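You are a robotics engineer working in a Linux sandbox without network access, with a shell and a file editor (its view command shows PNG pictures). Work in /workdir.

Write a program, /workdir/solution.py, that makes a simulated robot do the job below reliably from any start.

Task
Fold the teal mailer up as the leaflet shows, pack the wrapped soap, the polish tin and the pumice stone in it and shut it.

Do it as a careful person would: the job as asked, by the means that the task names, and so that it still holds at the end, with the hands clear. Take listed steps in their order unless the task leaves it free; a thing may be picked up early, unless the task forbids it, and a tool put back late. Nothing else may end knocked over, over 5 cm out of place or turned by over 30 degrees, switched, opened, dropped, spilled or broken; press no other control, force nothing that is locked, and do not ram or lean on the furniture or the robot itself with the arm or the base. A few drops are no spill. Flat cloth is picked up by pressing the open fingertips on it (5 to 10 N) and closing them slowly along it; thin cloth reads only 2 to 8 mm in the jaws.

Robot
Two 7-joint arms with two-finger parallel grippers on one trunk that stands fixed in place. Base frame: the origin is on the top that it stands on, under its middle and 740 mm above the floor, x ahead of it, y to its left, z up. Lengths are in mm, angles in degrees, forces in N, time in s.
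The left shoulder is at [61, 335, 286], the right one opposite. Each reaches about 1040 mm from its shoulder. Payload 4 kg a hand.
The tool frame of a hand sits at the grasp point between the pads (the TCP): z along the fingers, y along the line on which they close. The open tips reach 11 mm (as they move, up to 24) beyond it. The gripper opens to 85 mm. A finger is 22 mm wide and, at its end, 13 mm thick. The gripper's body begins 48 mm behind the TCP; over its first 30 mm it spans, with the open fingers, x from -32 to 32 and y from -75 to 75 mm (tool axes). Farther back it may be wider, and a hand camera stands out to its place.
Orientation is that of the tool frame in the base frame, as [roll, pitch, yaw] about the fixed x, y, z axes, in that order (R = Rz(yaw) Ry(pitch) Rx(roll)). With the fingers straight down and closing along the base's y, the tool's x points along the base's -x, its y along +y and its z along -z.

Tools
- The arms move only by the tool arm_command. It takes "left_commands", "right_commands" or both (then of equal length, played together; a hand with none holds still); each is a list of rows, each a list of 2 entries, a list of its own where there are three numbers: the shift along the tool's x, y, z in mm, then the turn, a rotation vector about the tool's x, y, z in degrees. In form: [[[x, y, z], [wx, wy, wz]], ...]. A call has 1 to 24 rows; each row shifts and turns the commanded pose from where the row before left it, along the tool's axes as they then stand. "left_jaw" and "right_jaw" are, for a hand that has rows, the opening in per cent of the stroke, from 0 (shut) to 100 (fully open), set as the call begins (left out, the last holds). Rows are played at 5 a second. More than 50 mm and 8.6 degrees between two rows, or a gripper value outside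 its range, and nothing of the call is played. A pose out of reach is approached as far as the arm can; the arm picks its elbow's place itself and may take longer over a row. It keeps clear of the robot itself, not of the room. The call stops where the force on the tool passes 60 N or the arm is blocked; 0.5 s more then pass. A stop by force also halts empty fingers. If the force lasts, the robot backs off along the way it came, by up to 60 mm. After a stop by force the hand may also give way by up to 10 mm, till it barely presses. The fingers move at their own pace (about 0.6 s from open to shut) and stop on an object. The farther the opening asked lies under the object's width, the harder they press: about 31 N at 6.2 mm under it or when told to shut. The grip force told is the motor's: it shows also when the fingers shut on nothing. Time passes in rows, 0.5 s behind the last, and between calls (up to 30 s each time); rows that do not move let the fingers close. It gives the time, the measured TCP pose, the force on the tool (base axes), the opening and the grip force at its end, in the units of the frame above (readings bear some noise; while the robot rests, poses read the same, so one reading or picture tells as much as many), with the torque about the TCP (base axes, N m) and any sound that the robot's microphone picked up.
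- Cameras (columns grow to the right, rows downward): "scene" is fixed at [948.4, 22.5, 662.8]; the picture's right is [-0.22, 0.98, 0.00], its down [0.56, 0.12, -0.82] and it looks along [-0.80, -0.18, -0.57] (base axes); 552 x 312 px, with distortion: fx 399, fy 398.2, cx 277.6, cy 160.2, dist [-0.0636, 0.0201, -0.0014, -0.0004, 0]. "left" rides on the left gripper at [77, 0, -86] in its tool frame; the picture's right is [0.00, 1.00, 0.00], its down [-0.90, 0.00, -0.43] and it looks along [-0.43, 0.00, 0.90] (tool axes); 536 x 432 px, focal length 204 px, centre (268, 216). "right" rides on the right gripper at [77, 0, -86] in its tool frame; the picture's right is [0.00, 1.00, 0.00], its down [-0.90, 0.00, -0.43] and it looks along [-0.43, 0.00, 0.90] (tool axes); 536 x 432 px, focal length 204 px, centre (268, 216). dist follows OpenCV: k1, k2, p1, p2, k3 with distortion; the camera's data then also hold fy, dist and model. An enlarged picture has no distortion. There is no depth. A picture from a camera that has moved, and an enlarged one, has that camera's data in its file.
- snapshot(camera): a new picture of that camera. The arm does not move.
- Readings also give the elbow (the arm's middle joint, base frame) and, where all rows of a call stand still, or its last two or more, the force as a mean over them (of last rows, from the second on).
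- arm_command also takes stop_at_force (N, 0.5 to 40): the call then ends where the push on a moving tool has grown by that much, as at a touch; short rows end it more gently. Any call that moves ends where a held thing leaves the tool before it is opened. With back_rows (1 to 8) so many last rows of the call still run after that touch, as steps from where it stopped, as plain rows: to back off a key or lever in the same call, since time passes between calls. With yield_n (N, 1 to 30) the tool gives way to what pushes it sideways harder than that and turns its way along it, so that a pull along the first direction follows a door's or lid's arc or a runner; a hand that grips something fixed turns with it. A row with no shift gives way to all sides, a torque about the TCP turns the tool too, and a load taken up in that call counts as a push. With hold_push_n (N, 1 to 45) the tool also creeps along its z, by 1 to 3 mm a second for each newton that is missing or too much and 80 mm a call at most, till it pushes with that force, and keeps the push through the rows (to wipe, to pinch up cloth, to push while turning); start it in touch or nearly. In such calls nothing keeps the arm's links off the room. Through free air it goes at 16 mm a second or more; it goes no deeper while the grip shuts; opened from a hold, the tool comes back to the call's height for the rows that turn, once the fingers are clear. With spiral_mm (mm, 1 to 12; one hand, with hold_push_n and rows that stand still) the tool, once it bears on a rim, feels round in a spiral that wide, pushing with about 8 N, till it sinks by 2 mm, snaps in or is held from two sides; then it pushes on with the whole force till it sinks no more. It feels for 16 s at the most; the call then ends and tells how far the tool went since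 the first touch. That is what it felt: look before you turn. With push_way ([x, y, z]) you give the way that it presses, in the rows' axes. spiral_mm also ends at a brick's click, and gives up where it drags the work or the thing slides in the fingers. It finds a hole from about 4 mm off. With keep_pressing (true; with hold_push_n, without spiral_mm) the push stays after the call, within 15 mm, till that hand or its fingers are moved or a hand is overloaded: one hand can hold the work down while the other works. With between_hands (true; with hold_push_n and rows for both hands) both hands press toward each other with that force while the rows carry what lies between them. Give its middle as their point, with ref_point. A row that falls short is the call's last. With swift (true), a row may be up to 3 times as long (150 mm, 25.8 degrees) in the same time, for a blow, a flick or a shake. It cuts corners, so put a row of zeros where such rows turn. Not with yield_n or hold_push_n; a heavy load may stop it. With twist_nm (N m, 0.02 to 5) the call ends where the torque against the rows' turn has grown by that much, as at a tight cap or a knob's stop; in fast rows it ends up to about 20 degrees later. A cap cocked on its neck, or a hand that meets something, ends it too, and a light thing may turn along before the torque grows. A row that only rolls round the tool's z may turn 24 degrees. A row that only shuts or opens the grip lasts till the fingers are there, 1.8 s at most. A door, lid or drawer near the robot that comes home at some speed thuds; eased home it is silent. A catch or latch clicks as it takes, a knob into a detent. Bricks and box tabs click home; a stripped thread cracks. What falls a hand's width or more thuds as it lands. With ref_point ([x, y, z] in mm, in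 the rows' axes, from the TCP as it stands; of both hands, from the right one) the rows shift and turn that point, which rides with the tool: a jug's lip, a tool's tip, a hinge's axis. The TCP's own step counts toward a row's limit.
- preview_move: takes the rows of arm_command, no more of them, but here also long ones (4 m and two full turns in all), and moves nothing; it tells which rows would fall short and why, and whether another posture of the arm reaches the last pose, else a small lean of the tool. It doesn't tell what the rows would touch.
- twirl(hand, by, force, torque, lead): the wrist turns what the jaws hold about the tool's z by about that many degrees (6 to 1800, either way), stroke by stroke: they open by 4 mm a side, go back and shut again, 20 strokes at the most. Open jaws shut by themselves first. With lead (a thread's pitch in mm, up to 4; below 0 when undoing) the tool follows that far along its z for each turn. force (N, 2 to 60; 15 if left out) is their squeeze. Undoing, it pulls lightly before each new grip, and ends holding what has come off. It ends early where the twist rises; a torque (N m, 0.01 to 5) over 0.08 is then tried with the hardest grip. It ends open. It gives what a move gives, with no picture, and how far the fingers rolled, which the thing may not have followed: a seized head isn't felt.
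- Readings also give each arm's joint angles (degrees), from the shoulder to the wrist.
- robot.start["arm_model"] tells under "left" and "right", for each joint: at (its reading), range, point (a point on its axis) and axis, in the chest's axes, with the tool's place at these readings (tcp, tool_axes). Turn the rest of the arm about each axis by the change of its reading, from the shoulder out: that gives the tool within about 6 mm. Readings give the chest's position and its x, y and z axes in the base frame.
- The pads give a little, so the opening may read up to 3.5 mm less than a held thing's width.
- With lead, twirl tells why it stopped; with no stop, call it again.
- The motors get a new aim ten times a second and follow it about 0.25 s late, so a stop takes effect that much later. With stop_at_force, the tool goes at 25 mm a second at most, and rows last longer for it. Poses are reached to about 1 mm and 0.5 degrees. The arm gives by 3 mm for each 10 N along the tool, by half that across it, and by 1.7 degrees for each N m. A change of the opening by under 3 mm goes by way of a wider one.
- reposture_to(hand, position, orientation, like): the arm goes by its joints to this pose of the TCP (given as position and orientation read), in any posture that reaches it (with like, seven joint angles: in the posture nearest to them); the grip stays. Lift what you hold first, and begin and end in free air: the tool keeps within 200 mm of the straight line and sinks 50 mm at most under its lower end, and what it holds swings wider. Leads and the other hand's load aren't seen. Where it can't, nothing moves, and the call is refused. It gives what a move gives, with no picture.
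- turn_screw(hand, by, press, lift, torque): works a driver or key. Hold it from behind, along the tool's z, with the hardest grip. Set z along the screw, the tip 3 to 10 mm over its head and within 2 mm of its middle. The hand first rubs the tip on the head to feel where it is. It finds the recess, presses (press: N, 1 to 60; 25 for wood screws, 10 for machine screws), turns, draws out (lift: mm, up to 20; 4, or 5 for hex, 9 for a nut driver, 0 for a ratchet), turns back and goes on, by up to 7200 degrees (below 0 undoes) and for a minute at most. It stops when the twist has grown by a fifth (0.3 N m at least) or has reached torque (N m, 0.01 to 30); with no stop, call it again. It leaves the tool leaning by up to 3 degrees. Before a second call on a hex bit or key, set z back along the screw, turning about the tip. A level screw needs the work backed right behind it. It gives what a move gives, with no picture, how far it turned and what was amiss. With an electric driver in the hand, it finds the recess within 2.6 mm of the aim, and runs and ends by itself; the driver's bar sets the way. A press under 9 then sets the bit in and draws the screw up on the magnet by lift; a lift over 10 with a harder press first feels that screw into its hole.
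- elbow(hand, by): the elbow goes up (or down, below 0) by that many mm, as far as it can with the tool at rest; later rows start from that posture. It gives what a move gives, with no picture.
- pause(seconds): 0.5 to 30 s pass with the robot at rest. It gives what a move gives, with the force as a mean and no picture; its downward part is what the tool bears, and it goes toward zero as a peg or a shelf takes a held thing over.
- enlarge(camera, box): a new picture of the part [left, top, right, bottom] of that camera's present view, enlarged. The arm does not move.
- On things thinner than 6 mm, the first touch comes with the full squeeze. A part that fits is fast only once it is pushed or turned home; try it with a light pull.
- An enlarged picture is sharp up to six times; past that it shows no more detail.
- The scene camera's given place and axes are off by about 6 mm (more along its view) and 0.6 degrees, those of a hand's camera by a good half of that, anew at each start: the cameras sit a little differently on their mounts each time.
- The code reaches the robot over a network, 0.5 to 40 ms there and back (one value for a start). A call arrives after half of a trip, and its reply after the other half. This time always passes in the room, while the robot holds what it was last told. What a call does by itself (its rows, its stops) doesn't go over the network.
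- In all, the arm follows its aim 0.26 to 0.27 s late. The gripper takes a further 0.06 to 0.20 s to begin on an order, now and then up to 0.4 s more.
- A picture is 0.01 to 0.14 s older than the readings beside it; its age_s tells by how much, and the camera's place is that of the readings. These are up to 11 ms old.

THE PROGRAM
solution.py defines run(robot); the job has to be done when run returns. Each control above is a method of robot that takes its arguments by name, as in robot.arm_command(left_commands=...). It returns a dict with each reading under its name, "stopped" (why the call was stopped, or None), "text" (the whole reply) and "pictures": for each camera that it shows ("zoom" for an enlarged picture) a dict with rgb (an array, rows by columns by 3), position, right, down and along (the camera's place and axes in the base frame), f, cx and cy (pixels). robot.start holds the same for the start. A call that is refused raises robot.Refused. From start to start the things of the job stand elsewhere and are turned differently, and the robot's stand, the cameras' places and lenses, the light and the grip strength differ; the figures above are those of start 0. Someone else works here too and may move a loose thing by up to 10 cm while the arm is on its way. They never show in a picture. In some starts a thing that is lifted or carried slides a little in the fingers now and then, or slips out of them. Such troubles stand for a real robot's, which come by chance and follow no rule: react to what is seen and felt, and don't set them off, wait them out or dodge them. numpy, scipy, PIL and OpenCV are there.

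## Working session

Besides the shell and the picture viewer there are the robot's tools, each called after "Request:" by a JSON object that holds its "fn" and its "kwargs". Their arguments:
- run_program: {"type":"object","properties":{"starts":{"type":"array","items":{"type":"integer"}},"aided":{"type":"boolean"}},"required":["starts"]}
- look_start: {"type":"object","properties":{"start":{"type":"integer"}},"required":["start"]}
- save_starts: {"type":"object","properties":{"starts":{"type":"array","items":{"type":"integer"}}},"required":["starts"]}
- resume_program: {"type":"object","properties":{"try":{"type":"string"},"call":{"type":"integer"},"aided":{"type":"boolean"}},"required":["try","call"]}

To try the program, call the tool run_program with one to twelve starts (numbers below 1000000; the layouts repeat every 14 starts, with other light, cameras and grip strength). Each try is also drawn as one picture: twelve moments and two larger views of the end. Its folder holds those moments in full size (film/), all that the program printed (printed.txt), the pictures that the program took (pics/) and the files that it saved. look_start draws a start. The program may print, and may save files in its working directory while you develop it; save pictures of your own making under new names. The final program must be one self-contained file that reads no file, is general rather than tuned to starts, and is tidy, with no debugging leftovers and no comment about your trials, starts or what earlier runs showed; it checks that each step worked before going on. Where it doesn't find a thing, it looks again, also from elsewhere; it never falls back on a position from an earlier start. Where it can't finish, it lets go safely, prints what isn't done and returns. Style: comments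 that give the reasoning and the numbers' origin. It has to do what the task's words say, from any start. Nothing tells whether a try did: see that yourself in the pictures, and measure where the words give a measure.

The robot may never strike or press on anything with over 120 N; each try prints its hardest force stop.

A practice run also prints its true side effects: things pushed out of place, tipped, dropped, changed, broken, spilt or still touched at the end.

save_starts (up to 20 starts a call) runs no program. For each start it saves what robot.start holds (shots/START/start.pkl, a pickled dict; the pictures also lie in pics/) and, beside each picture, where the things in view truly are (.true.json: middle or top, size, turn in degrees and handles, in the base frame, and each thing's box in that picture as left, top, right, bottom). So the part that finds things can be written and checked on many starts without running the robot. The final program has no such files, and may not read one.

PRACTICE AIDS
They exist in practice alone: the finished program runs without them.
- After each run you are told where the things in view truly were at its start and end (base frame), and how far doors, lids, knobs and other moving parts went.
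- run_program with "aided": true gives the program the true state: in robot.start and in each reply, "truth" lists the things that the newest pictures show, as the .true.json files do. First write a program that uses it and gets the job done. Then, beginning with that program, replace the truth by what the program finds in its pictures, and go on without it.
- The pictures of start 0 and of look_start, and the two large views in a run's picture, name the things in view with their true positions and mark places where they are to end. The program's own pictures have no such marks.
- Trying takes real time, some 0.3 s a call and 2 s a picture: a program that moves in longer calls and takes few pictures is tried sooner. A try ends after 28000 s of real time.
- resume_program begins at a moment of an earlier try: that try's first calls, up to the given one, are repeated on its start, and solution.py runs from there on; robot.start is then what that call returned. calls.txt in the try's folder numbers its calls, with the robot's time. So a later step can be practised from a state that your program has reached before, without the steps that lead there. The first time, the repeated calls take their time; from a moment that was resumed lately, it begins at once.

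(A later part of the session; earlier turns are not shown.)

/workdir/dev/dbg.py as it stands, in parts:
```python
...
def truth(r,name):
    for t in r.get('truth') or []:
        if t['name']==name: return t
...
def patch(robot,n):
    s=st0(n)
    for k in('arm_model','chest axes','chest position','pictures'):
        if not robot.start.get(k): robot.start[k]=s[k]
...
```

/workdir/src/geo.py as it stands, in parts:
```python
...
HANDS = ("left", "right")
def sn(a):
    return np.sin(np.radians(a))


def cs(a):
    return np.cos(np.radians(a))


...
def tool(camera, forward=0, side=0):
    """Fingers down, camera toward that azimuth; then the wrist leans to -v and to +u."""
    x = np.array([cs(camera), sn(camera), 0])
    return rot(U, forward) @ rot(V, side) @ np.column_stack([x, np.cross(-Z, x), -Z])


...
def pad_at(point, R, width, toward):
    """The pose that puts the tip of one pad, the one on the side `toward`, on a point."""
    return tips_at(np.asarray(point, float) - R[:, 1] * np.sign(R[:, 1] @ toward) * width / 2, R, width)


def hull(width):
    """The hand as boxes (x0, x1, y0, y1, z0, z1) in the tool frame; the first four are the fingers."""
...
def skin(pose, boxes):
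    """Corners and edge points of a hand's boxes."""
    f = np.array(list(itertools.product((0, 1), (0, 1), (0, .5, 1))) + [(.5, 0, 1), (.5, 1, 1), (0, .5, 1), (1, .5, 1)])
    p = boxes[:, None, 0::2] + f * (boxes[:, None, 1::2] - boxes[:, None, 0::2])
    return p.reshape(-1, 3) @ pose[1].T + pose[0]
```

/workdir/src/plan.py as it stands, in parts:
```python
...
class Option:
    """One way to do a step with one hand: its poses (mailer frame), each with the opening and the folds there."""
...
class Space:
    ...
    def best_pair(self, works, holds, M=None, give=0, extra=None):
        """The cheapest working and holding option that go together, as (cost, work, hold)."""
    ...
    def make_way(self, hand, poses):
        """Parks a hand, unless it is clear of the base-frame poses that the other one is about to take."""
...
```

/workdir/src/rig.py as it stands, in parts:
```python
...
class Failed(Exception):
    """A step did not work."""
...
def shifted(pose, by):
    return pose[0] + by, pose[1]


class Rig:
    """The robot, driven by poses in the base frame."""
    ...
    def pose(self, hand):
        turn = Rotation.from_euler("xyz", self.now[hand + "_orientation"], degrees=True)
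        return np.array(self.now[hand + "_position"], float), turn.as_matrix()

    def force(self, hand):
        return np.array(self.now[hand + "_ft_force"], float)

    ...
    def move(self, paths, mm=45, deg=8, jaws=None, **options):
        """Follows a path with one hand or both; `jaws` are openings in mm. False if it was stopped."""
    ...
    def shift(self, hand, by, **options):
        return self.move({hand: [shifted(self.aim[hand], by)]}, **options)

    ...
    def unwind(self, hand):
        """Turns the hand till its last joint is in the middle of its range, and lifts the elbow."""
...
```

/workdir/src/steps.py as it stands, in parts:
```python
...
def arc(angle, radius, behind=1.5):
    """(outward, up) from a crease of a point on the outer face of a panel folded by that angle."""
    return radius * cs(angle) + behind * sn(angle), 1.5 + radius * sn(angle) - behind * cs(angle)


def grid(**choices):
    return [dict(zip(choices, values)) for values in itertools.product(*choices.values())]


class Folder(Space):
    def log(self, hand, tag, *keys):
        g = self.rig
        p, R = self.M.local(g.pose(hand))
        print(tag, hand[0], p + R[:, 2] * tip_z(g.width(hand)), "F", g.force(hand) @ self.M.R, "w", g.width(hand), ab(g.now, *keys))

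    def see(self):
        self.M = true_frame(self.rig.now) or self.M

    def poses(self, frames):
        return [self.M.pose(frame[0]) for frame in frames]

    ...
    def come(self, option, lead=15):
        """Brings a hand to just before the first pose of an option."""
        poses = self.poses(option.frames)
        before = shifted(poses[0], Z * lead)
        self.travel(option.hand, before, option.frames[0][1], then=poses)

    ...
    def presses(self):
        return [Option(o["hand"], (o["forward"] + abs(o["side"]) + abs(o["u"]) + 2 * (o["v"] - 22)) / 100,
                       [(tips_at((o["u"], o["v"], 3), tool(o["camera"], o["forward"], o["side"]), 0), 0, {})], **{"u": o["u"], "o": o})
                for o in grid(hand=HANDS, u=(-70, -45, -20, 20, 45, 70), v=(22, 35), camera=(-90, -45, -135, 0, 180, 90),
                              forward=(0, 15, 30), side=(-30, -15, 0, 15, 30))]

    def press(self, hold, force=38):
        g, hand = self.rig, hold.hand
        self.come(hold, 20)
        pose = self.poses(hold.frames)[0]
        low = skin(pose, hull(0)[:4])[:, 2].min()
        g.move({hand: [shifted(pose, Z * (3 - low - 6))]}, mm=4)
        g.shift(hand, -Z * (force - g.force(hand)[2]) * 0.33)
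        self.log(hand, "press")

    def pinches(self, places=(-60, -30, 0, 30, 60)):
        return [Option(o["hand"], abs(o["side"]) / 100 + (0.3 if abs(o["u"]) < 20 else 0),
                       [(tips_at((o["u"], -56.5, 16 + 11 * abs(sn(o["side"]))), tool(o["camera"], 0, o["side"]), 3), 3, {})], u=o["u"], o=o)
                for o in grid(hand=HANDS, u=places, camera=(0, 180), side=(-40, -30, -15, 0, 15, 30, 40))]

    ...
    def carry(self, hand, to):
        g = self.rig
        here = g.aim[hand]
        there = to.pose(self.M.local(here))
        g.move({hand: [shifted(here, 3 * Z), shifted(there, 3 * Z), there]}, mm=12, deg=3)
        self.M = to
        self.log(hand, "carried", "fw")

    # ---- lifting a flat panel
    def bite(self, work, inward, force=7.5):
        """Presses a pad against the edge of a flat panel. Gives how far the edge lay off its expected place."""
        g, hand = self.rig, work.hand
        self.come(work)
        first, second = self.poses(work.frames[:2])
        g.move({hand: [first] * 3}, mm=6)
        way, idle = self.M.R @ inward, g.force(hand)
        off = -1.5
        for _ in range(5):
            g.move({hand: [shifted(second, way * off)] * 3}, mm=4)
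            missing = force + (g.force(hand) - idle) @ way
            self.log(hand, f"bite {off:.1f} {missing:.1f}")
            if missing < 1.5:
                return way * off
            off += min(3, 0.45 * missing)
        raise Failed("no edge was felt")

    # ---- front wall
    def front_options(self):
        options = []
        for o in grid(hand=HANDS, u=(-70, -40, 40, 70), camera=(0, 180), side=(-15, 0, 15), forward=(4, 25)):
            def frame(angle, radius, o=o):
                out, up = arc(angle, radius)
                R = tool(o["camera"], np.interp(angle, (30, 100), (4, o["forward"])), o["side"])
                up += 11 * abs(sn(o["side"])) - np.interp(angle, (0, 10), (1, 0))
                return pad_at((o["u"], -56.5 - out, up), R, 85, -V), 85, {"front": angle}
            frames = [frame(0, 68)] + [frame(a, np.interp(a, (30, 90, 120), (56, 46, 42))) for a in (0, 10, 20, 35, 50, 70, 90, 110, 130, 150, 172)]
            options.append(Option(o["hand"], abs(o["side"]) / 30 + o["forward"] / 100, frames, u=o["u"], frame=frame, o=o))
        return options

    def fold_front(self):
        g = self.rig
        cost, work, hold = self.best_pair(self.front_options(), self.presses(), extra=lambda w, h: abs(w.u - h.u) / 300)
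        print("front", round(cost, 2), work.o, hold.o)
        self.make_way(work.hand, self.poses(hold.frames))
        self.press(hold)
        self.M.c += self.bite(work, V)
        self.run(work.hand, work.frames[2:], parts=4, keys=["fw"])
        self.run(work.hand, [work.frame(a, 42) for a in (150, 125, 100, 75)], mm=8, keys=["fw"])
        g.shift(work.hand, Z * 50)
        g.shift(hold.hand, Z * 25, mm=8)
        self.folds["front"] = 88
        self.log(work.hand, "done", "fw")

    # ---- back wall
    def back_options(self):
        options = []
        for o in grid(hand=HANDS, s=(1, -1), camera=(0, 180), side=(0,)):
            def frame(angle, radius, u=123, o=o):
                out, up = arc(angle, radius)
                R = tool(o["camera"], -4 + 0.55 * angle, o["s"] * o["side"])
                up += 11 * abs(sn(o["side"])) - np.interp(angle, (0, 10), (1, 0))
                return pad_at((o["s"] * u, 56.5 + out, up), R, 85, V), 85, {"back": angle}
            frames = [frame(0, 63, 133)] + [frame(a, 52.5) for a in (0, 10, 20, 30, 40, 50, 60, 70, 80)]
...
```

Request:
{"fn": "run_program", "kwargs": {"starts": [3], "aided": true}}

```text
start 3: the program crashed; ended at 52 s after 22 calls; force stops 0; side effects: none; picture: runs/023_start3/film.png
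truly, at the start (base frame, mm): teal mailer middle [266.0, -64.0, 2.0], turned 79.0 degrees; wrapped soap middle [292.0, 239.0, 9.0], turned -12.0 degrees; teal mailer inside top [263.0, -63.0, 3.0], turned 79.0 degrees; polish tin middle [206.0, 323.0, 9.0], turned -16.0 degrees; pumice stone middle [157.0, 201.0, 9.0], turned 19.0 degrees; teal mailer right front ear middle [375.0, 42.0, 2.0], turned to -0.0 degrees (shut 90.0, open 0.0); teal mailer front wall middle [352.0, -81.0, 2.0], turned to -0.0 degrees (shut 90.0, open 0.0); teal mailer right outer wall middle [292.0, 67.0, 2.0], turned to 0.0 degrees (shut 90.0, open 0.0); teal mailer right wall top middle [299.0, 100.0, 2.0], turned to 0.0 degrees (shut 90.0, open 0.0); teal mailer right inner wall middle [306.0, 133.0, 2.0], turned to 0.0 degrees (shut 90.0, open 0.0); teal mailer right back ear middle [207.0, 75.0, 2.0], turned to 0.0 degrees (shut 90.0, open 0.0); teal mailer back wall middle [181.0, -47.0, 2.0], turned to -0.0 degrees (shut 90.0, open 0.0); teal mailer left front ear middle [326.0, -203.0, 2.0], turned to -0.0 degrees (shut 90.0, open 0.0); terminal cap middle [295.0, 395.0, 13.0], turned 90.0 degrees; teal mailer left outer wall middle [240.0, -196.0, 2.0], turned to -0.0 degrees (shut 90.0, open 0.0); terminal cap middle [295.0, 450.0, 13.0], turned 90.0 degrees
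truly, at the end (base frame, mm): teal mailer middle [266.0, -64.0, 2.0], turned 79.0 degrees; wrapped soap middle [292.0, 239.0, 9.0], turned -12.0 degrees; teal mailer inside top [262.0, -64.0, 3.0], turned 79.0 degrees; polish tin middle [206.0, 323.0, 9.0], turned -16.0 degrees; pumice stone middle [157.0, 201.0, 9.0], turned 19.0 degrees; teal mailer back wall middle [180.0, -47.0, 2.0], turned to 0.0 degrees (shut 90.0, open 0.0); teal mailer right outer wall middle [292.0, 67.0, 2.0], turned to 0.0 degrees (shut 90.0, open 0.0); teal mailer right back ear middle [207.0, 75.0, 2.0], turned to 0.0 degrees (shut 90.0, open 0.0); teal mailer front wall middle [351.0, -82.0, 2.0], turned to 0.0 degrees (shut 90.0, open 0.0); teal mailer left outer wall middle [239.0, -196.0, 2.0], turned to 0.0 degrees (shut 90.0, open 0.0); teal mailer left front ear middle [325.0, -204.0, 2.0], turned to -0.0 degrees (shut 90.0, open 0.0); teal mailer right wall top middle [299.0, 100.0, 2.0], turned to -0.0 degrees (shut 90.0, open 0.0); teal mailer right front ear middle [375.0, 41.0, 2.0], turned to 0.0 degrees (shut 90.0, open 0.0); teal mailer left wall top middle [232.0, -229.0, 2.0], turned to -0.0 degrees (shut 90.0, open 0.0); teal mailer lid middle [97.0, -30.0, 2.0], turned to -0.0 degrees (shut 90.0, open 0.0); teal mailer left back ear middle [157.0, -170.0, 2.0], turned to 0.0 degrees (shut 90.0, open 0.0)
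truly, parts that move: teal mailer right front ear turns from 90 (shut) to 0 (open) degrees: -0 at the start, -0 to -0 on the way, 0 at the end; teal mailer front wall turns from 90 (shut) to 0 (open) degrees: -0 at the start, -0 to 1 on the way, 0 at the end; teal mailer right outer wall turns from 90 (shut) to 0 (open) degrees: 0 at the start, 0 to 0 on the way, 0 at the end; teal mailer right wall top turns from 90 (shut) to 0 (open) degrees: 0 at the start, 0 to 0 on the way, -0 at the end; teal mailer right inner wall turns from 90 (shut) to 0 (open) degrees: 0 at the start, 0 to 0 on the way, -0 at the end; teal mailer right back ear turns from 90 (shut) to 0 (open) degrees: 0 at the start, 0 to 0 on the way, 0 at the end; teal mailer back wall turns from 90 (shut) to 0 (open) degrees: -0 at the start, -0 to -0 on the way, 0 at the end; teal mailer left front ear turns from 90 (shut) to 0 (open) degrees: -0 at the start, -0 to -0 on the way, -0 at the end
front 1.79 {'hand': 'right', 'u': -70, 'camera': 180, 'side': 0, 'forward': 25} {'hand': 'left', 'u': 20, 'v': 22, 'camera': 90, 'forward': 0, 'side': 30}
press l [20.2 22.3  4.3] F [ 5.8  1.3 31.5] w 0.3 M=[266.0, -64.0, 2.0],79.0,0 
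bite -1.5 3.3 r [-71.  -74.7   3.1] F [-0.6 -4.8 -0.6] w 85.3 M=[266.0, -64.0, 2.0],79.0,0 
bite -0.0 -0.1 r [-71.1 -74.3   3.5] F [-1.4 -8.2 -1.4] w 85.3 M=[266.0, -64.0, 2.0],79.0,0 
{'front': 35} r [-68.8 -60.3  37.4] F [-0.4  0.8 -0.3] w 85.3 M=[266.0, -65.0, 2.0],78.0,0 fw=-0.0
{'front': 90} r [-69.6 -18.8  63.9] F [-0.1 -0.2 -0.1] w 85.3 M=[266.0, -65.0, 2.0],78.0,0 fw=-0.0
{'front': 130} r [-69.3   7.9  53. ] F [ 0.6 -0.2 -0.7] w 85.3 M=[266.0, -65.0, 2.0],78.0,0 fw=-0.0
{'front': 172} r [-70.3  24.2  28.3] F [-0.5  0.5 -0.4] w 85.3 M=[266.0, -65.0, 2.0],78.0,0 fw=0.0
{'front': 75} r [-70.5 -27.7  55.4] F [-0.   0.2 -0.4] w 85.3 M=[266.0, -65.0, 2.0],78.0,0 fw=0.0
done r [-70.8 -27.6 105.7] F [ 0.5 -0.5  0.2] w 85.3 M=[266.0, -64.0, 2.0],79.0,0 fw=0.0
Traceback (most recent call last):
  File "solution.py", line 693, in run
    cost,work,hold=f.best_pair(f.back_options(),f.pinches(),T,give=20); print(cost,work.o,hold.o)
                                                                                   ^^^^^^
AttributeError: 'NoneType' object has no attribute 'o'
```

```bash
cd /workdir && for r in 020 021; do echo "== $r"; cut -c1-190 runs/${r}_start3/printed.txt | tail -22; done; cat runs/023_start3/calls.txt | tr '\n' ';'; sed -n 120,172p dev/lib.py
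```

```text
== 020
Traceback (most recent call last):
  File "solution.py", line 202, in run
    front(b); b.see()
    ~~~~~^^^
  File "solution.py", line 177, in front
    R=tool(-90,15,-30*s); b.hold(H,-55*s,25,R,w=0,press=6)
                          ~~~~~~^^^^^^^^^^^^^^^^^^^^^^^^^^
  File "solution.py", line 169, in hold
    pt=(0,0,tipz(w)); s.travel(h,s.W((u,v,20),R,pt),jaw=w/.85,z=130)
                      ~~~~~~~~^^^^^^^^^^^^^^^^^^^^^^^^^^^^^^^^^^^^^^
  File "solution.py", line 161, in travel
    else: raise RuntimeError('no way')
          ^^^^^^^^^^^^^^^^^^^^^^^^^^^^
RuntimeError: no way
== 021
left_moment: [-0.03, 0.02, -0.01]
left_width: 85.1
left_grasp_force: 0.1
left_joint angles: [28.1, -20.0, 5.7, 131.2, 4.9, 70.4, -23.4]
left_elbow: [-62.5, 400.6, 683.7]
right_position: [376.3, 0.0, 260.6]
right_orientation: [180.0, 0.0, 180.0]
right_ft_force: [-0.5, -0.3, -0.1]
right_moment: [0.0, -0.05, -0.01]
right_width: 85.0
right_grasp_force: 0.0
right_joint angles: [44.3, 22.5, -2.6, 86.9, 1.1, 70.5, 133.0]
right_elbow: [178.7, -222.4, 675.3]
left joints allow a turn about the tool's z of: [100.0, -240.0]
chest position: [-0.1, -0.2, 285.7]
chest axes: [[1.0, 0.0, 0.0], [0.0, 1.0, 0.0], [0.0, 0.0, 1.0]]
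e left [401.1 288.7 306.5] err [  1.1 -11.3   6.5] q [ 23.   6.  15. 100.   2.  74.  -7.] elbow off 6 slack 71
300 right hand would fall short: row 2, 3, 4 (row 2: joint 6, 7 at its end (1 is at the shoulder); short by 1.0 mm and 79.0 degrees; another posture of the arm reaches the last pose)
200 right hand would fall short: row 2, 3, 4 (row 2: joint 6, 7 at its end (1 is at the shoulder); short by 1.0 mm and 79.0 degrees; another posture of the arm reaches the last pose)
140 right hand would fall short: row 2, 3, 4 (row 2: joint 6, 7 at its end (1 is at the shoulder); short by 1.0 mm and 79.0 degrees; another posture of the arm reaches the last pose)
110 right hand would fall short: row 2, 3, 4 (row 2: joint 6, 7 at its end (1 is at the shoulder); short by 1.0 mm and 79.0 degrees; another posture of the arm reaches the last pose)
90 right hand would fall short: row 2, 3, 4 (row 2: joint 6, 7 at its end (1 is at the shoulder); short by 1.0 mm and 79.0 degrees; another posture of the arm reaches the last pose)
1 5.4 s arm_command;2 6.2 s elbow;3 10.8 s arm_command;4 11.6 s elbow;5 20.1 s preview_move;6 21.1 s arm_command;7 21.1 s preview_move;8 25.9 s arm_command;9 27.6 s arm_command;10 28.4 s arm_command;11 28.4 s preview_move;12 32.8 s arm_command;13 34.3 s arm_command;14 35.8 s arm_command;15 37.0 s arm_command;16 39.5 s arm_command;17 42.7 s arm_command;18 44.8 s arm_command;19 47.1 s arm_command;20 50.1 s arm_command;21 51.0 s arm_command;22 52.4 s arm_command;    p=pic or b.r.start['pictures'][cam]; d=np.array(P)-p['position']; z=d@p['along']; x=p['cx']+p['f']*(d@p['right'])/z; y=p['cy']+p['f']*(d@p['down'])/z
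    w=mm*p['f']/z; H,W=p['rgb'].shape[:2]; h=w*H/W
    return b.call('enlarge',camera=cam,box=[int(max(0,x-w)),int(max(0,y-h)),int(min(W,x+w)),int(min(H,y+h))])
def st0(n): return pickle.load(open(f'/workdir/shots/{n}/start.pkl','rb'))
U,V,Z=np.eye(3)
def sn(a): return np.sin(np.radians(a))
def cs(a): return np.cos(np.radians(a))
def tool(cam,fwd=0,side=0):
    "mailer-frame orientation: camera azimuth cam (0=+u, -90=front), wrist leaning to the front / to +u"
    return rot(U,fwd)@rot(V,side)@frame_x([0,0,-1],[cs(cam),sn(cam),0])
def padpt(R,toward,w):
    "tool coords of inner tip edge of the finger on the side `toward` (same frame as R)"
    return np.array([0,np.sign(R[:,1]@toward)*w/2,tipz(w)])
class Job(Bot):
    def __init__(s,robot,n):
        super().__init__(robot); s.st=st0(n); s.K={h:Kin(s.st,h) for h in('left','right')}; s.M=mf(robot.start)
    def see(s):
        try: s.M=mf(s.last) or s.M
        except Exception: pass
    def W(s,p,R,pt=(0,0,0)): return at(s.M.p(*p),s.M.R@R,pt)
    def q(s,h): return np.array(s.last[h+'_joint angles'],float)
    def here(s,h,pt=(0,0,0)):
        p,R=s.pose(h); return s.M.inv(p+R@np.array(pt,float))
    def F(s,h): return s.M.R.T@s.force(h)
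    def follow(s,h,path,q=None):
        q=s.q(h) if q is None else q
        for _,(p,R) in s.rows(s.cmd[h],path,60,15):
            q=s.K[h].ik(p,R,q,margin=3,n=25)
            if q is None: return None
        return q
    def travel(s,h,goal,jaw=None,z=200,back=60):
        "up, across with the turn that the wrist allows, down to `goal`"
        p,R=s.cmd[h]; g,G=goal; a=p.copy(); a[2]=max(z,p[2]); b=g.copy(); b[2]=max(z,g[2])
        w=Rot.from_matrix(G@R.T).as_rotvec(); opts=[[]]
        def az(R): return np.degrees(np.arctan2(R[1,0],R[0,0]))
        d=(az(G)-az(R)+180)%360-180
        for dd in(d,d-360*np.sign(d)):
            opts.append([(a+(b-a)*t,frame_x([0,0,-1],[cs(az(R)+dd*t),sn(az(R)+dd*t),0])) for t in(.25,.5,.75)])
        for o in opts:
            path=[(a,R)]+o+[(b,G),(g,G)]
            if s.follow(h,path) is not None: break
        else: raise RuntimeError('no way')
        s.move({h:path},mm=48,deg=8.4,jaw=None if jaw is None else {h:jaw})
        e=np.linalg.norm(s.pose(h)[0]-g)
        if e>3: s.show(h,'SHORT'); s.sync(h)
    def touch(s,h,d,f=4,mm=1.5):
        p,R=s.cmd[h]; r=s.move({h:[(p+d,R)]},mm=mm,stop_at_force=f); return bool(r['stopped'])
    def shift(s,h,d,**k): p,R=s.cmd[h]; return s.move({h:[(p+d,R)]},**k)
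    def hold(s,h,u,v,R,w=85,press=5):
        pt=(0,0,tipz(w)); s.travel(h,s.W((u,v,20),R,pt),jaw=w/.85,z=130)
        s.move({h:[s.W((u,v,3-press),R,pt)]},mm=4); s.log(h,'hold',pt)
    def log(s,h,tag,pt=(0,0,0),*keys):
        print(f"[{s.n}] {tag} {h[0]} at={s.here(h,pt)} F={s.F(h)} w={s.last[h+'_width']}",ab(s.last,'M',*keys))
```

```bash
cd /workdir && cat > dev/t10.py <<'E'
def run(robot):
    patch(robot,3); g=Rig(robot); f=Folder(g); f.see(); h='right'
    def step(d,tag):
        g.move({h:[shifted(g.aim[h],f.M.R@np.array(d,float))]*3}); f.log(h,tag,'fw','lfe'); 
    for i in range(6): step([0,0,.7],'up')
    step([0,-10,0],'back'); step([0,0,-10],'down'); step([0,10,0],'in')
    for i in range(8): step([0,0,1.5],'up')
E
./mk dev/t10.py
```

```text
built
```

Request:
{"fn": "resume_program", "kwargs": {"try": "runs/023_start3", "call": 15, "aided": true}}

```text
start 3: the program ran to its end; ended at 56 s after 17 calls; force stops 0; side effects: set box is still touched; set box front is still touched; picture: runs/024_start3/film.png
truly, at the start (base frame, mm): teal mailer middle [266.0, -64.0, 2.0], turned 79.0 degrees; wrapped soap middle [292.0, 239.0, 9.0], turned -12.0 degrees; teal mailer inside top [263.0, -63.0, 3.0], turned 79.0 degrees; polish tin middle [206.0, 323.0, 9.0], turned -16.0 degrees; pumice stone middle [157.0, 201.0, 9.0], turned 19.0 degrees; teal mailer right front ear middle [375.0, 42.0, 2.0], turned to -0.0 degrees (shut 90.0, open 0.0); teal mailer front wall middle [352.0, -81.0, 2.0], turned to -0.0 degrees (shut 90.0, open 0.0); teal mailer right outer wall middle [292.0, 67.0, 2.0], turned to 0.0 degrees (shut 90.0, open 0.0); teal mailer right wall top middle [299.0, 100.0, 2.0], turned to 0.0 degrees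 (shut 90.0, open 0.0); teal mailer right inner wall middle [306.0, 133.0, 2.0], turned to 0.0 degrees (shut 90.0, open 0.0); teal mailer right back ear middle [207.0, 75.0, 2.0], turned to 0.0 degrees (shut 90.0, open 0.0); teal mailer back wall middle [181.0, -47.0, 2.0], turned to -0.0 degrees (shut 90.0, open 0.0); teal mailer left front ear middle [326.0, -203.0, 2.0], turned to -0.0 degrees (shut 90.0, open 0.0); terminal cap middle [295.0, 395.0, 13.0], turned 90.0 degrees; teal mailer left outer wall middle [240.0, -196.0, 2.0], turned to -0.0 degrees (shut 90.0, open 0.0); terminal cap middle [295.0, 450.0, 13.0], turned 90.0 degrees
truly, at the end (base frame, mm): teal mailer middle [266.0, -65.0, 2.0], turned 78.0 degrees; wrapped soap middle [292.0, 239.0, 9.0], turned -12.0 degrees; teal mailer inside top [262.0, -64.0, 3.0], turned 78.0 degrees; polish tin middle [206.0, 323.0, 9.0], turned -16.0 degrees; pumice stone middle [157.0, 201.0, 9.0], turned 19.0 degrees; teal mailer left front ear middle [324.0, -204.0, 7.0], turned to -0.0 degrees (shut 90.0, open 0.0); teal mailer front wall middle [350.0, -82.0, 7.0], turned to 10.2 degrees (shut 90.0, open 0.0); teal mailer back wall middle [180.0, -47.0, 2.0], turned to 0.0 degrees (shut 90.0, open 0.0); teal mailer left outer wall middle [239.0, -196.0, 2.0], turned to 0.0 degrees (shut 90.0, open 0.0); teal mailer right outer wall middle [293.0, 67.0, 2.0], turned to 0.0 degrees (shut 90.0, open 0.0); teal mailer right back ear middle [207.0, 75.0, 2.0], turned to 0.0 degrees (shut 90.0, open 0.0); teal mailer left wall top middle [232.0, -229.0, 2.0], turned to -0.0 degrees (shut 90.0, open 0.0); teal mailer right wall top middle [299.0, 100.0, 2.0], turned to -0.0 degrees (shut 90.0, open 0.0); teal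 mailer right front ear middle [374.0, 41.0, 7.0], turned to 0.0 degrees (shut 90.0, open 0.0); teal mailer left inner wall middle [226.0, -262.0, 2.0], turned to -0.0 degrees (shut 90.0, open 0.0); teal mailer lid middle [97.0, -30.0, 2.0], turned to -0.0 degrees (shut 90.0, open 0.0)
truly, parts that move: teal mailer right front ear turns from 90 (shut) to 0 (open) degrees: -0 at the start, -0 to -0 on the way, 0 at the end; teal mailer front wall turns from 90 (shut) to 0 (open) degrees: -0 at the start, -0 to 10.2 on the way, 10.2 at the end; teal mailer right outer wall turns from 90 (shut) to 0 (open) degrees: 0 at the start, 0 to 0 on the way, 0 at the end; teal mailer right wall top turns from 90 (shut) to 0 (open) degrees: 0 at the start, 0 to 0 on the way, -0 at the end; teal mailer right inner wall turns from 90 (shut) to 0 (open) degrees: 0 at the start, 0 to 0 on the way, -0 at the end; teal mailer right back ear turns from 90 (shut) to 0 (open) degrees: 0 at the start, 0 to 0 on the way, 0 at the end; teal mailer back wall turns from 90 (shut) to 0 (open) degrees: -0 at the start, -0 to -0 on the way, 0 at the end; teal mailer left front ear turns from 90 (shut) to 0 (open) degrees: -0 at the start, -0 to -0 on the way, -0 at the end
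up r [-70.4 -74.3   3.6] F [-1.8 -8.1 -0.3] w 85.5 M=[266.0, -64.0, 2.0],79.0,0 fw=1.1 lfe=-0.0
up r [-70.3 -74.1   4.2] F [-1.9 -8.3 -0.6] w 85.5 M=[266.0, -64.0, 2.0],79.0,0 fw=1.5 lfe=-0.0
up r [-70.5 -74.    4.5] F [-1.9 -8.1 -0.8] w 85.5 M=[266.0, -64.0, 2.0],79.0,0 fw=1.8 lfe=-0.0
up r [-70.6 -74.1   4.5] F [-1.2 -5.9 -1. ] w 85.2 M=[266.0, -64.0, 2.0],79.0,0 fw=2.0 lfe=-0.0
up r [-70.6 -73.9   5.9] F [-2.2 -6.6 -0.8] w 85.2 M=[266.0, -64.0, 2.0],79.0,0 fw=3.2 lfe=-0.0
up r [-70.6 -73.9   5.9] F [-1.1 -6.3 -1.4] w 85.2 M=[266.0, -65.0, 2.0],79.0,0 fw=3.2 lfe=-0.0
back r [-69.9 -79.4   5.8] F [0.2 0.1 0.8] w 85.2 M=[266.0, -65.0, 2.0],79.0,0 fw=1.0 lfe=-0.0
down r [-70.2 -78.5  -1. ] F [0.3 1.3 8.1] w 85.6 M=[266.0, -65.0, 2.0],79.0,0 fw=1.0 lfe=-0.0
in r [-70.4 -73.9  -1.7] F [ 0.5 -6.2  4.3] w 86.3 M=[266.0, -65.0, 2.0],79.0,0 fw=1.5 lfe=-0.0
up r [-70.5 -73.8  -1. ] F [ 1.4 -4.9  1.2] w 86.8 M=[266.0, -65.0, 2.0],79.0,0 fw=2.2 lfe=-0.0
up r [-70.4 -73.6  -0. ] F [ 0.  -5.3 -0.1] w 86.0 M=[266.0, -65.0, 2.0],79.0,0 fw=3.2 lfe=-0.0
up r [-70.4 -73.3   0.2] F [-0.7 -4.2 -0.5] w 85.0 M=[266.0, -65.0, 2.0],79.0,0 fw=3.9 lfe=-0.0
up r [-70.3 -73.3   1.8] F [-0.9 -4.3 -2.1] w 85.0 M=[266.0, -65.0, 2.0],79.0,0 fw=5.5 lfe=-0.0
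up r [-70.4 -73.1   3.2] F [-0.5 -5.5 -1.7] w 85.0 M=[266.0, -65.0, 2.0],79.0,0 fw=6.8 lfe=-0.0
up r [-70.5 -72.8   4.5] F [ 0.5 -4.9 -1.8] w 85.0 M=[266.0, -65.0, 2.0],79.0,0 fw=8.1 lfe=-0.0
up r [-70.5 -72.8   5.7] F [ 0.4 -5.6 -2.2] w 85.0 M=[266.0, -65.0, 2.0],79.0,0 fw=9.2 lfe=-0.0
up r [-70.5 -72.5   6.7] F [-0.4 -6.  -2.9] w 85.0 M=[266.0, -65.0, 2.0],78.0,0 fw=10.2 lfe=-0.0
```

```bash
cd /workdir && cat > dev/t10.py <<'E'
def run(robot):
    patch(robot,3); g=Rig(robot); f=Folder(g); f.see(); h='right'
    w=[o for o in f.front_options() if o.o==dict(hand='right',u=-70,camera=180,side=0,forward=25)][0]
    g.aim[h]=f.M.pose(w.frames[1][0])
    def TN(a):
        F=g.force(h)@f.M.R; t=truth(g.now,'teal mailer front wall')['now']
        print('    N %.1f T %.1f'%(F@[0,-cs(t),sn(t)],-F@[0,sn(t),cs(t)]))
    for a in (3,6,9,12,15,20,25,30,40,50,70,90):
        fr=w.frame(a,np.interp(a,(30,90,120),(56,46,42)))
        f.run(h,[fr]*3,mm=1 if a<=15 else 3,keys=['fw']); TN(a)
E
./mk dev/t10.py
```

```text
built
```

Request:
{"fn": "resume_program", "kwargs": {"try": "runs/023_start3", "call": 15, "aided": true}}

```text
start 3: the program ran to its end; ended at 58 s after 12 calls; force stops 0; side effects: set box is still touched; picture: runs/025_start3/film.png
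truly, at the start (base frame, mm): teal mailer middle [266.0, -64.0, 2.0], turned 79.0 degrees; wrapped soap middle [292.0, 239.0, 9.0], turned -12.0 degrees; teal mailer inside top [263.0, -63.0, 3.0], turned 79.0 degrees; polish tin middle [206.0, 323.0, 9.0], turned -16.0 degrees; pumice stone middle [157.0, 201.0, 9.0], turned 19.0 degrees; teal mailer right front ear middle [375.0, 42.0, 2.0], turned to -0.0 degrees (shut 90.0, open 0.0); teal mailer front wall middle [352.0, -81.0, 2.0], turned to -0.0 degrees (shut 90.0, open 0.0); teal mailer right outer wall middle [292.0, 67.0, 2.0], turned to 0.0 degrees (shut 90.0, open 0.0); teal mailer right wall top middle [299.0, 100.0, 2.0], turned to 0.0 degrees (shut 90.0, open 0.0); teal mailer right inner wall middle [306.0, 133.0, 2.0], turned to 0.0 degrees (shut 90.0, open 0.0); teal mailer right back ear middle [207.0, 75.0, 2.0], turned to 0.0 degrees (shut 90.0, open 0.0); teal mailer back wall middle [181.0, -47.0, 2.0], turned to -0.0 degrees (shut 90.0, open 0.0); teal mailer left front ear middle [326.0, -203.0, 2.0], turned to -0.0 degrees (shut 90.0, open 0.0); terminal cap middle [295.0, 395.0, 13.0], turned 90.0 degrees; teal mailer left outer wall middle [240.0, -196.0, 2.0], turned to -0.0 degrees (shut 90.0, open 0.0); terminal cap middle [295.0, 450.0, 13.0], turned 90.0 degrees
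truly, at the end (base frame, mm): teal mailer middle [265.0, -65.0, 2.0], turned 78.0 degrees; wrapped soap middle [292.0, 239.0, 9.0], turned -12.0 degrees; teal mailer inside top [262.0, -64.0, 3.0], turned 78.0 degrees; pumice stone middle [157.0, 201.0, 9.0], turned 19.0 degrees; teal mailer back wall middle [180.0, -47.0, 2.0], turned to 0.0 degrees (shut 90.0, open 0.0); teal mailer left outer wall middle [238.0, -196.0, 2.0], turned to 0.0 degrees (shut 90.0, open 0.0); teal mailer right outer wall middle [293.0, 66.0, 2.0], turned to 0.0 degrees (shut 90.0, open 0.0); teal mailer left front ear middle [324.0, -204.0, 2.0], turned to 0.0 degrees (shut 90.0, open 0.0); teal mailer right back ear middle [207.0, 75.0, 2.0], turned to 0.0 degrees (shut 90.0, open 0.0); teal mailer front wall middle [350.0, -82.0, 2.0], turned to 0.0 degrees (shut 90.0, open 0.0); teal mailer left wall top middle [231.0, -229.0, 2.0], turned to -0.0 degrees (shut 90.0, open 0.0); teal mailer right wall top middle [299.0, 100.0, 2.0], turned to -0.0 degrees (shut 90.0, open 0.0); teal mailer left back ear middle [156.0, -170.0, 2.0], turned to 0.0 degrees (shut 90.0, open 0.0); teal mailer right front ear middle [375.0, 40.0, 2.0], turned to 0.0 degrees (shut 90.0, open 0.0); teal mailer left inner wall middle [225.0, -262.0, 2.0], turned to -0.0 degrees (shut 90.0, open 0.0); teal mailer lid middle [97.0, -30.0, 2.0], turned to -0.0 degrees (shut 90.0, open 0.0)
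truly, parts that move: teal mailer right front ear turns from 90 (shut) to 0 (open) degrees: -0 at the start, -0 to -0 on the way, 0 at the end; teal mailer front wall turns from 90 (shut) to 0 (open) degrees: -0 at the start, -0 to 12.1 on the way, 0 at the end; teal mailer right outer wall turns from 90 (shut) to 0 (open) degrees: 0 at the start, 0 to 0 on the way, 0 at the end; teal mailer right wall top turns from 90 (shut) to 0 (open) degrees: 0 at the start, 0 to 0 on the way, -0 at the end; teal mailer right inner wall turns from 90 (shut) to 0 (open) degrees: 0 at the start, 0 to 0 on the way, 0 at the end; teal mailer right back ear turns from 90 (shut) to 0 (open) degrees: 0 at the start, 0 to 0 on the way, 0 at the end; teal mailer back wall turns from 90 (shut) to 0 (open) degrees: -0 at the start, -0 to -0 on the way, 0 at the end; teal mailer left front ear turns from 90 (shut) to 0 (open) degrees: -0 at the start, -0 to -0 on the way, 0 at the end
{'front': 3} r [-70.5 -74.1   6.2] F [-2.6 -7.1 -1.2] w 85.5 M=[266.0, -64.0, 2.0],79.0,0 fw=3.3
    N 7.0 T 1.6
{'front': 6} r [-70.6 -73.7   8.7] F [-2.5 -6.8 -1. ] w 85.5 M=[266.0, -65.0, 2.0],79.0,0 fw=5.7
    N 6.7 T 1.7
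{'front': 9} r [-70.4 -73.5  11.3] F [-4.1 -6.1 -2.8] w 85.1 M=[266.0, -65.0, 2.0],79.0,0 fw=8.2
    N 5.6 T 3.6
{'front': 12} r [-71.2 -72.2  14.1] F [-1.1 -7.5 -2.3] w 85.1 M=[266.0, -65.0, 2.0],78.0,0 fw=10.9
    N 7.0 T 3.7
{'front': 15} r [-71.5 -71.4  16.5] F [-1.6 -6.4 -2.2] w 85.1 M=[265.0, -65.0, 2.0],78.0,0 fw=12.1
    N 5.8 T 3.5
{'front': 20} r [-70.6 -66.5  22.4] F [ 0.1 -0.2  0.5] w 85.1 M=[265.0, -65.0, 2.0],78.0,0 fw=-0.0
    N 0.2 T -0.5
{'front': 25} r [-69.6 -64.8  26.9] F [ 0.9 -0.4  0.2] w 85.1 M=[265.0, -65.0, 2.0],78.0,0 fw=-0.0
    N 0.4 T -0.2
{'front': 30} r [-70.3 -63.2  31.4] F [-0.   0.2 -0.5] w 85.1 M=[265.0, -65.0, 2.0],78.0,0 fw=-0.0
    N -0.2 T 0.5
{'front': 40} r [-70.  -56.9  40. ] F [ 0.1 -0.6  0.2] w 85.1 M=[265.0, -65.0, 2.0],78.0,0 fw=-0.0
    N 0.6 T -0.2
{'front': 50} r [-69.4 -49.8  48. ] F [ 0.5 -0.3 -0.1] w 85.1 M=[265.0, -65.0, 2.0],78.0,0 fw=-0.0
    N 0.3 T 0.1
{'front': 70} r [-69.6 -33.5  59.1] F [ 0.4 -0.4  0.6] w 85.1 M=[265.0, -65.0, 2.0],78.0,0 fw=-0.0
    N 0.4 T -0.6
{'front': 90} r [-70.2 -17.5  63.5] F [0.2 0.4 0.2] w 85.1 M=[265.0, -65.0, 2.0],78.0,0 fw=0.0
    N -0.4 T -0.2
```

```bash
cd /workdir && cat > dev/t10.py <<'E'
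def run(robot):
    patch(robot,3); g=Rig(robot); f=Folder(g); f.see(); h='right'
    w=[o for o in f.front_options() if o.o==dict(hand='right',u=-70,camera=180,side=0,forward=25)][0]
    g.aim[h]=f.M.pose(w.frames[1][0])
    def TN(a):
        F=g.force(h)@f.M.R; t=truth(g.now,'teal mailer front wall')['now']
        print('    N %.1f T %.1f'%(F@[0,-cs(t),sn(t)],-F@[0,sn(t),cs(t)]))
    for a in (0,12,25,40,55,70,90,110,130,150,172):
        fr=w.frame(a,np.interp(a,(40,90,120),(52.5,46,42)))
        f.run(h,[fr]*3,mm=1.2 if a<=15 else 3,keys=['fw']); TN(a)
    for a in (130,100,75):
        f.run(h,[w.frame(a,42)]*3,mm=8,keys=['fw']); TN(a)
E
./mk dev/t10.py
```

```text
built
```

Request:
{"fn": "resume_program", "kwargs": {"try": "runs/023_start3", "call": 15, "aided": true}}

```text
start 3: the program ran to its end; ended at 64 s after 14 calls; force stops 0; side effects: set box is still touched; picture: runs/026_start3/film.png
truly, at the start (base frame, mm): teal mailer middle [266.0, -64.0, 2.0], turned 79.0 degrees; wrapped soap middle [292.0, 239.0, 9.0], turned -12.0 degrees; teal mailer inside top [263.0, -63.0, 3.0], turned 79.0 degrees; polish tin middle [206.0, 323.0, 9.0], turned -16.0 degrees; pumice stone middle [157.0, 201.0, 9.0], turned 19.0 degrees; teal mailer right front ear middle [375.0, 42.0, 2.0], turned to -0.0 degrees (shut 90.0, open 0.0); teal mailer front wall middle [352.0, -81.0, 2.0], turned to -0.0 degrees (shut 90.0, open 0.0); teal mailer right outer wall middle [292.0, 67.0, 2.0], turned to 0.0 degrees (shut 90.0, open 0.0); teal mailer right wall top middle [299.0, 100.0, 2.0], turned to 0.0 degrees (shut 90.0, open 0.0); teal mailer right inner wall middle [306.0, 133.0, 2.0], turned to 0.0 degrees (shut 90.0, open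 0.0); teal mailer right back ear middle [207.0, 75.0, 2.0], turned to 0.0 degrees (shut 90.0, open 0.0); teal mailer back wall middle [181.0, -47.0, 2.0], turned to -0.0 degrees (shut 90.0, open 0.0); teal mailer left front ear middle [326.0, -203.0, 2.0], turned to -0.0 degrees (shut 90.0, open 0.0); terminal cap middle [295.0, 395.0, 13.0], turned 90.0 degrees; teal mailer left outer wall middle [240.0, -196.0, 2.0], turned to -0.0 degrees (shut 90.0, open 0.0); terminal cap middle [295.0, 450.0, 13.0], turned 90.0 degrees
truly, at the end (base frame, mm): teal mailer middle [264.0, -65.0, 2.0], turned 78.0 degrees; wrapped soap middle [292.0, 239.0, 9.0], turned -12.0 degrees; teal mailer inside top [260.0, -64.0, 3.0], turned 78.0 degrees; pumice stone middle [157.0, 201.0, 9.0], turned 19.0 degrees; teal mailer back wall middle [179.0, -47.0, 2.0], turned to 0.0 degrees (shut 90.0, open 0.0); teal mailer left outer wall middle [236.0, -196.0, 2.0], turned to 0.0 degrees (shut 90.0, open 0.0); teal mailer left front ear middle [321.0, -205.0, 6.0], turned to -0.0 degrees (shut 90.0, open 0.0); teal mailer front wall middle [349.0, -83.0, 6.0], turned to 9.1 degrees (shut 90.0, open 0.0); teal mailer right outer wall middle [293.0, 66.0, 2.0], turned to 0.0 degrees (shut 90.0, open 0.0); teal mailer right back ear middle [207.0, 75.0, 2.0], turned to 0.0 degrees (shut 90.0, open 0.0); teal mailer left wall top middle [229.0, -229.0, 2.0], turned to -0.0 degrees (shut 90.0, open 0.0); teal mailer right wall top middle [300.0, 99.0, 2.0], turned to -0.0 degrees (shut 90.0, open 0.0); teal mailer right front ear middle [374.0, 39.0, 6.0], turned to 0.0 degrees (shut 90.0, open 0.0); teal mailer left back ear middle [154.0, -169.0, 2.0], turned to 0.0 degrees (shut 90.0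, open 0.0); teal mailer left inner wall middle [222.0, -262.0, 2.0], turned to -0.0 degrees (shut 90.0, open 0.0); teal mailer lid middle [96.0, -29.0, 2.0], turned to -0.0 degrees (shut 90.0, open 0.0)
truly, parts that move: teal mailer right front ear turns from 90 (shut) to 0 (open) degrees: -0 at the start, -0 to -0 on the way, 0 at the end; teal mailer front wall turns from 90 (shut) to 0 (open) degrees: -0 at the start, -0 to 21.3 on the way, 9.1 at the end; teal mailer right outer wall turns from 90 (shut) to 0 (open) degrees: 0 at the start, 0 to 0 on the way, 0 at the end; teal mailer right wall top turns from 90 (shut) to 0 (open) degrees: 0 at the start, 0 to 0 on the way, -0 at the end; teal mailer right inner wall turns from 90 (shut) to 0 (open) degrees: 0 at the start, 0 to 0 on the way, 0 at the end; teal mailer right back ear turns from 90 (shut) to 0 (open) degrees: 0 at the start, 0 to 0 on the way, 0 at the end; teal mailer back wall turns from 90 (shut) to 0 (open) degrees: -0 at the start, -0 to -0 on the way, 0 at the end; teal mailer left front ear turns from 90 (shut) to 0 (open) degrees: -0 at the start, -0 to -0 on the way, -0 at the end
{'front': 0} r [-71.1 -73.2   3.1] F [ -1.2 -10.8   0.4] w 85.5 M=[266.0, -65.0, 2.0],78.0,0 fw=0.7
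    N 10.8 T -0.3
{'front': 12} r [-71.8 -70.9  14. ] F [-4.  -9.1 -1.3] w 85.5 M=[265.0, -65.0, 2.0],78.0,0 fw=10.9
    N 8.7 T 3.0
{'front': 25} r [-71.4 -66.8  25.8] F [-3.8 -9.5 -0.9] w 85.5 M=[264.0, -65.0, 2.0],78.0,0 fw=21.3
    N 8.5 T 4.3
{'front': 40} r [-70.4 -55.2  40. ] F [-0.9  0.8  0.3] w 85.5 M=[264.0, -65.0, 2.0],78.0,0 fw=9.1
    N -0.8 T -0.4
{'front': 55} r [-70.5 -43.7  50.9] F [0.  0.  0.1] w 85.5 M=[264.0, -65.0, 2.0],78.0,0 fw=9.1
    N 0.0 T -0.1
{'front': 70} r [-70.6 -33.6  58.5] F [-0.2 -0.5 -1.4] w 85.5 M=[264.0, -65.0, 2.0],78.0,0 fw=9.1
    N 0.3 T 1.5
{'front': 90} r [-70.3 -17.8  63.5] F [-0.5  0.8 -0.5] w 85.5 M=[264.0, -65.0, 2.0],78.0,0 fw=9.1
    N -0.9 T 0.4
{'front': 110} r [-69.7  -4.   61.5] F [-0.5 -0.7 -0.2] w 85.5 M=[264.0, -65.0, 2.0],78.0,0 fw=9.1
    N 0.7 T 0.3
{'front': 130} r [-71.2   8.9  52.9] F [ 0.4  0.9 -0.5] w 85.5 M=[264.0, -65.0, 2.0],78.0,0 fw=9.1
    N -1.0 T 0.4
{'front': 150} r [-69.7  18.3  42.4] F [-0.5  0.4 -0.8] w 85.5 M=[264.0, -65.0, 2.0],78.0,0 fw=9.1
    N -0.5 T 0.7
{'front': 172} r [-70.1  24.3  27.4] F [0.2 0.2 0.9] w 85.5 M=[264.0, -65.0, 2.0],78.0,0 fw=9.1
    N -0.1 T -0.9
{'front': 130} r [-69.9   8.4  53.3] F [ 0.3 -0.4  0.6] w 85.5 M=[264.0, -65.0, 2.0],78.0,0 fw=9.1
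    N 0.4 T -0.5
{'front': 100} r [-70.7 -11.4  61.8] F [0.1 0.2 0.3] w 85.5 M=[264.0, -65.0, 2.0],78.0,0 fw=9.1
    N -0.2 T -0.3
{'front': 75} r [-71.5 -26.1  55.4] F [-0.6  0.1 -0.5] w 85.5 M=[264.0, -65.0, 2.0],78.0,0 fw=9.1
    N -0.2 T 0.5
```

```bash
cd /workdir
python3 - <<'E'
s=open('src/steps.py').read()
a=s.index('    def press(self'); b=s.index('    def pinches(')
s=s[:a]+'''    def press(self, hold, force=44):
        g, hand = self.rig, hold.hand
        self.come(hold, 20)
        pose = self.poses(hold.frames)[0]
        low = skin(pose, hull(0)[:4])[:, 2].min()
        g.move({hand: [shifted(pose, Z * (3 - low - 5))]}, mm=4)
        for _ in range(3):
            missing = force - g.force(hand)[2]
            if missing > 4:
                g.shift(hand, -Z * min(missing, 30) * 0.33)
        self.log(hand, "press")

'''+s[b:]
s=s[:s.index('    # ---- lifting a flat panel')]
s+='''    # ---- lifting a flat panel
    def bite(self, hand, outside, inside, inward, force):
        """Presses a pad against the edge of a flat panel. Gives the travel that it took beyond `inside`."""
        g = self.rig
        g.move({hand: [self.M.pose(outside[0])] * 3}, mm=6)
        way, idle = self.M.R @ inward, g.force(hand)
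        off = -2
        for _ in range(6):
            g.move({hand: [shifted(self.M.pose(inside[0]), way * off)] * 3}, mm=4)
            missing = force + (g.force(hand) - idle) @ way
            self.log(hand, f"bite {off:.1f} {missing:.1f}")
            if missing < 1.5:
                return inward * off
            off += min(3, 0.5 * missing)
        raise Failed("no edge was felt")

    # ---- front wall
    def front_options(self):
        options = []
        for o in grid(hand=HANDS, u=(-70, -40, 40, 70), camera=(0, 180), side=(-15, 0, 15), forward=(5, 25)):
            def frame(angle, radius=None, o=o):
                out, up = arc(angle, radius or np.interp(angle, (0, 60, 120), (55, 46, 42)))
                R = tool(o["camera"], np.interp(angle, (30, 100), (5, o["forward"])), o["side"])
                up += 11 * abs(sn(o["side"])) - np.interp(angle, (0, 10), (1, 0))
                return pad_at((o["u"], -56.5 - out, up), R, 48, -V), 48, {"front": angle}
            frames = [frame(0, 68)] + [frame(a) for a in (0, 15, 30, 50, 70, 90, 110, 130, 150, 172)]
            options.append(Option(o["hand"], abs(o["side"]) / 30 + o["forward"] / 100, frames, u=o["u"], frame=frame, o=o))
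        return options

    def fold_front(self):
        g = self.rig
        cost, work, hold = self.best_pair(self.front_options(), self.presses(), extra=lambda w, h: abs(w.u - h.u) / 150)
        print("front", round(cost, 2), work.o, hold.o)
        hand = work.hand
        self.make_way(hand, self.poses(hold.frames))
        self.press(hold)
        self.come(work)
        off = self.bite(hand, work.frames[0], work.frame(0, 54), V, 13)
        self.run(hand, [(shifted(work.frame(a, 54)[0], off), 0, a) for a in (10, 20, 30, 40)], mm=2, keys=["fw"], parts=4)
        self.run(hand, [work.frame(25, 57), work.frame(12, 66), work.frames[0]], keys=["fw"])
        self.run(hand, work.frames[1:], parts=5, keys=["fw"])
        self.run(hand, [work.frame(a, 42) for a in (150, 125, 100, 85)], mm=8, keys=["fw"])
        g.shift(hand, Z * 50)
        g.shift(hold.hand, Z * 25, mm=8)
        self.folds["front"] = 88
        self.log(hand, "done", "fw")
'''
open('src/steps.py','w').write(s)
E
cat > dev/t9.py <<'E'
def run(robot):
    g=Rig(robot); f=Folder(g); f.see()
    for h in HANDS: g.unwind(h)
    f.fold_front(); f.see()
E
./mk dev/t9.py
```

```text
built
```

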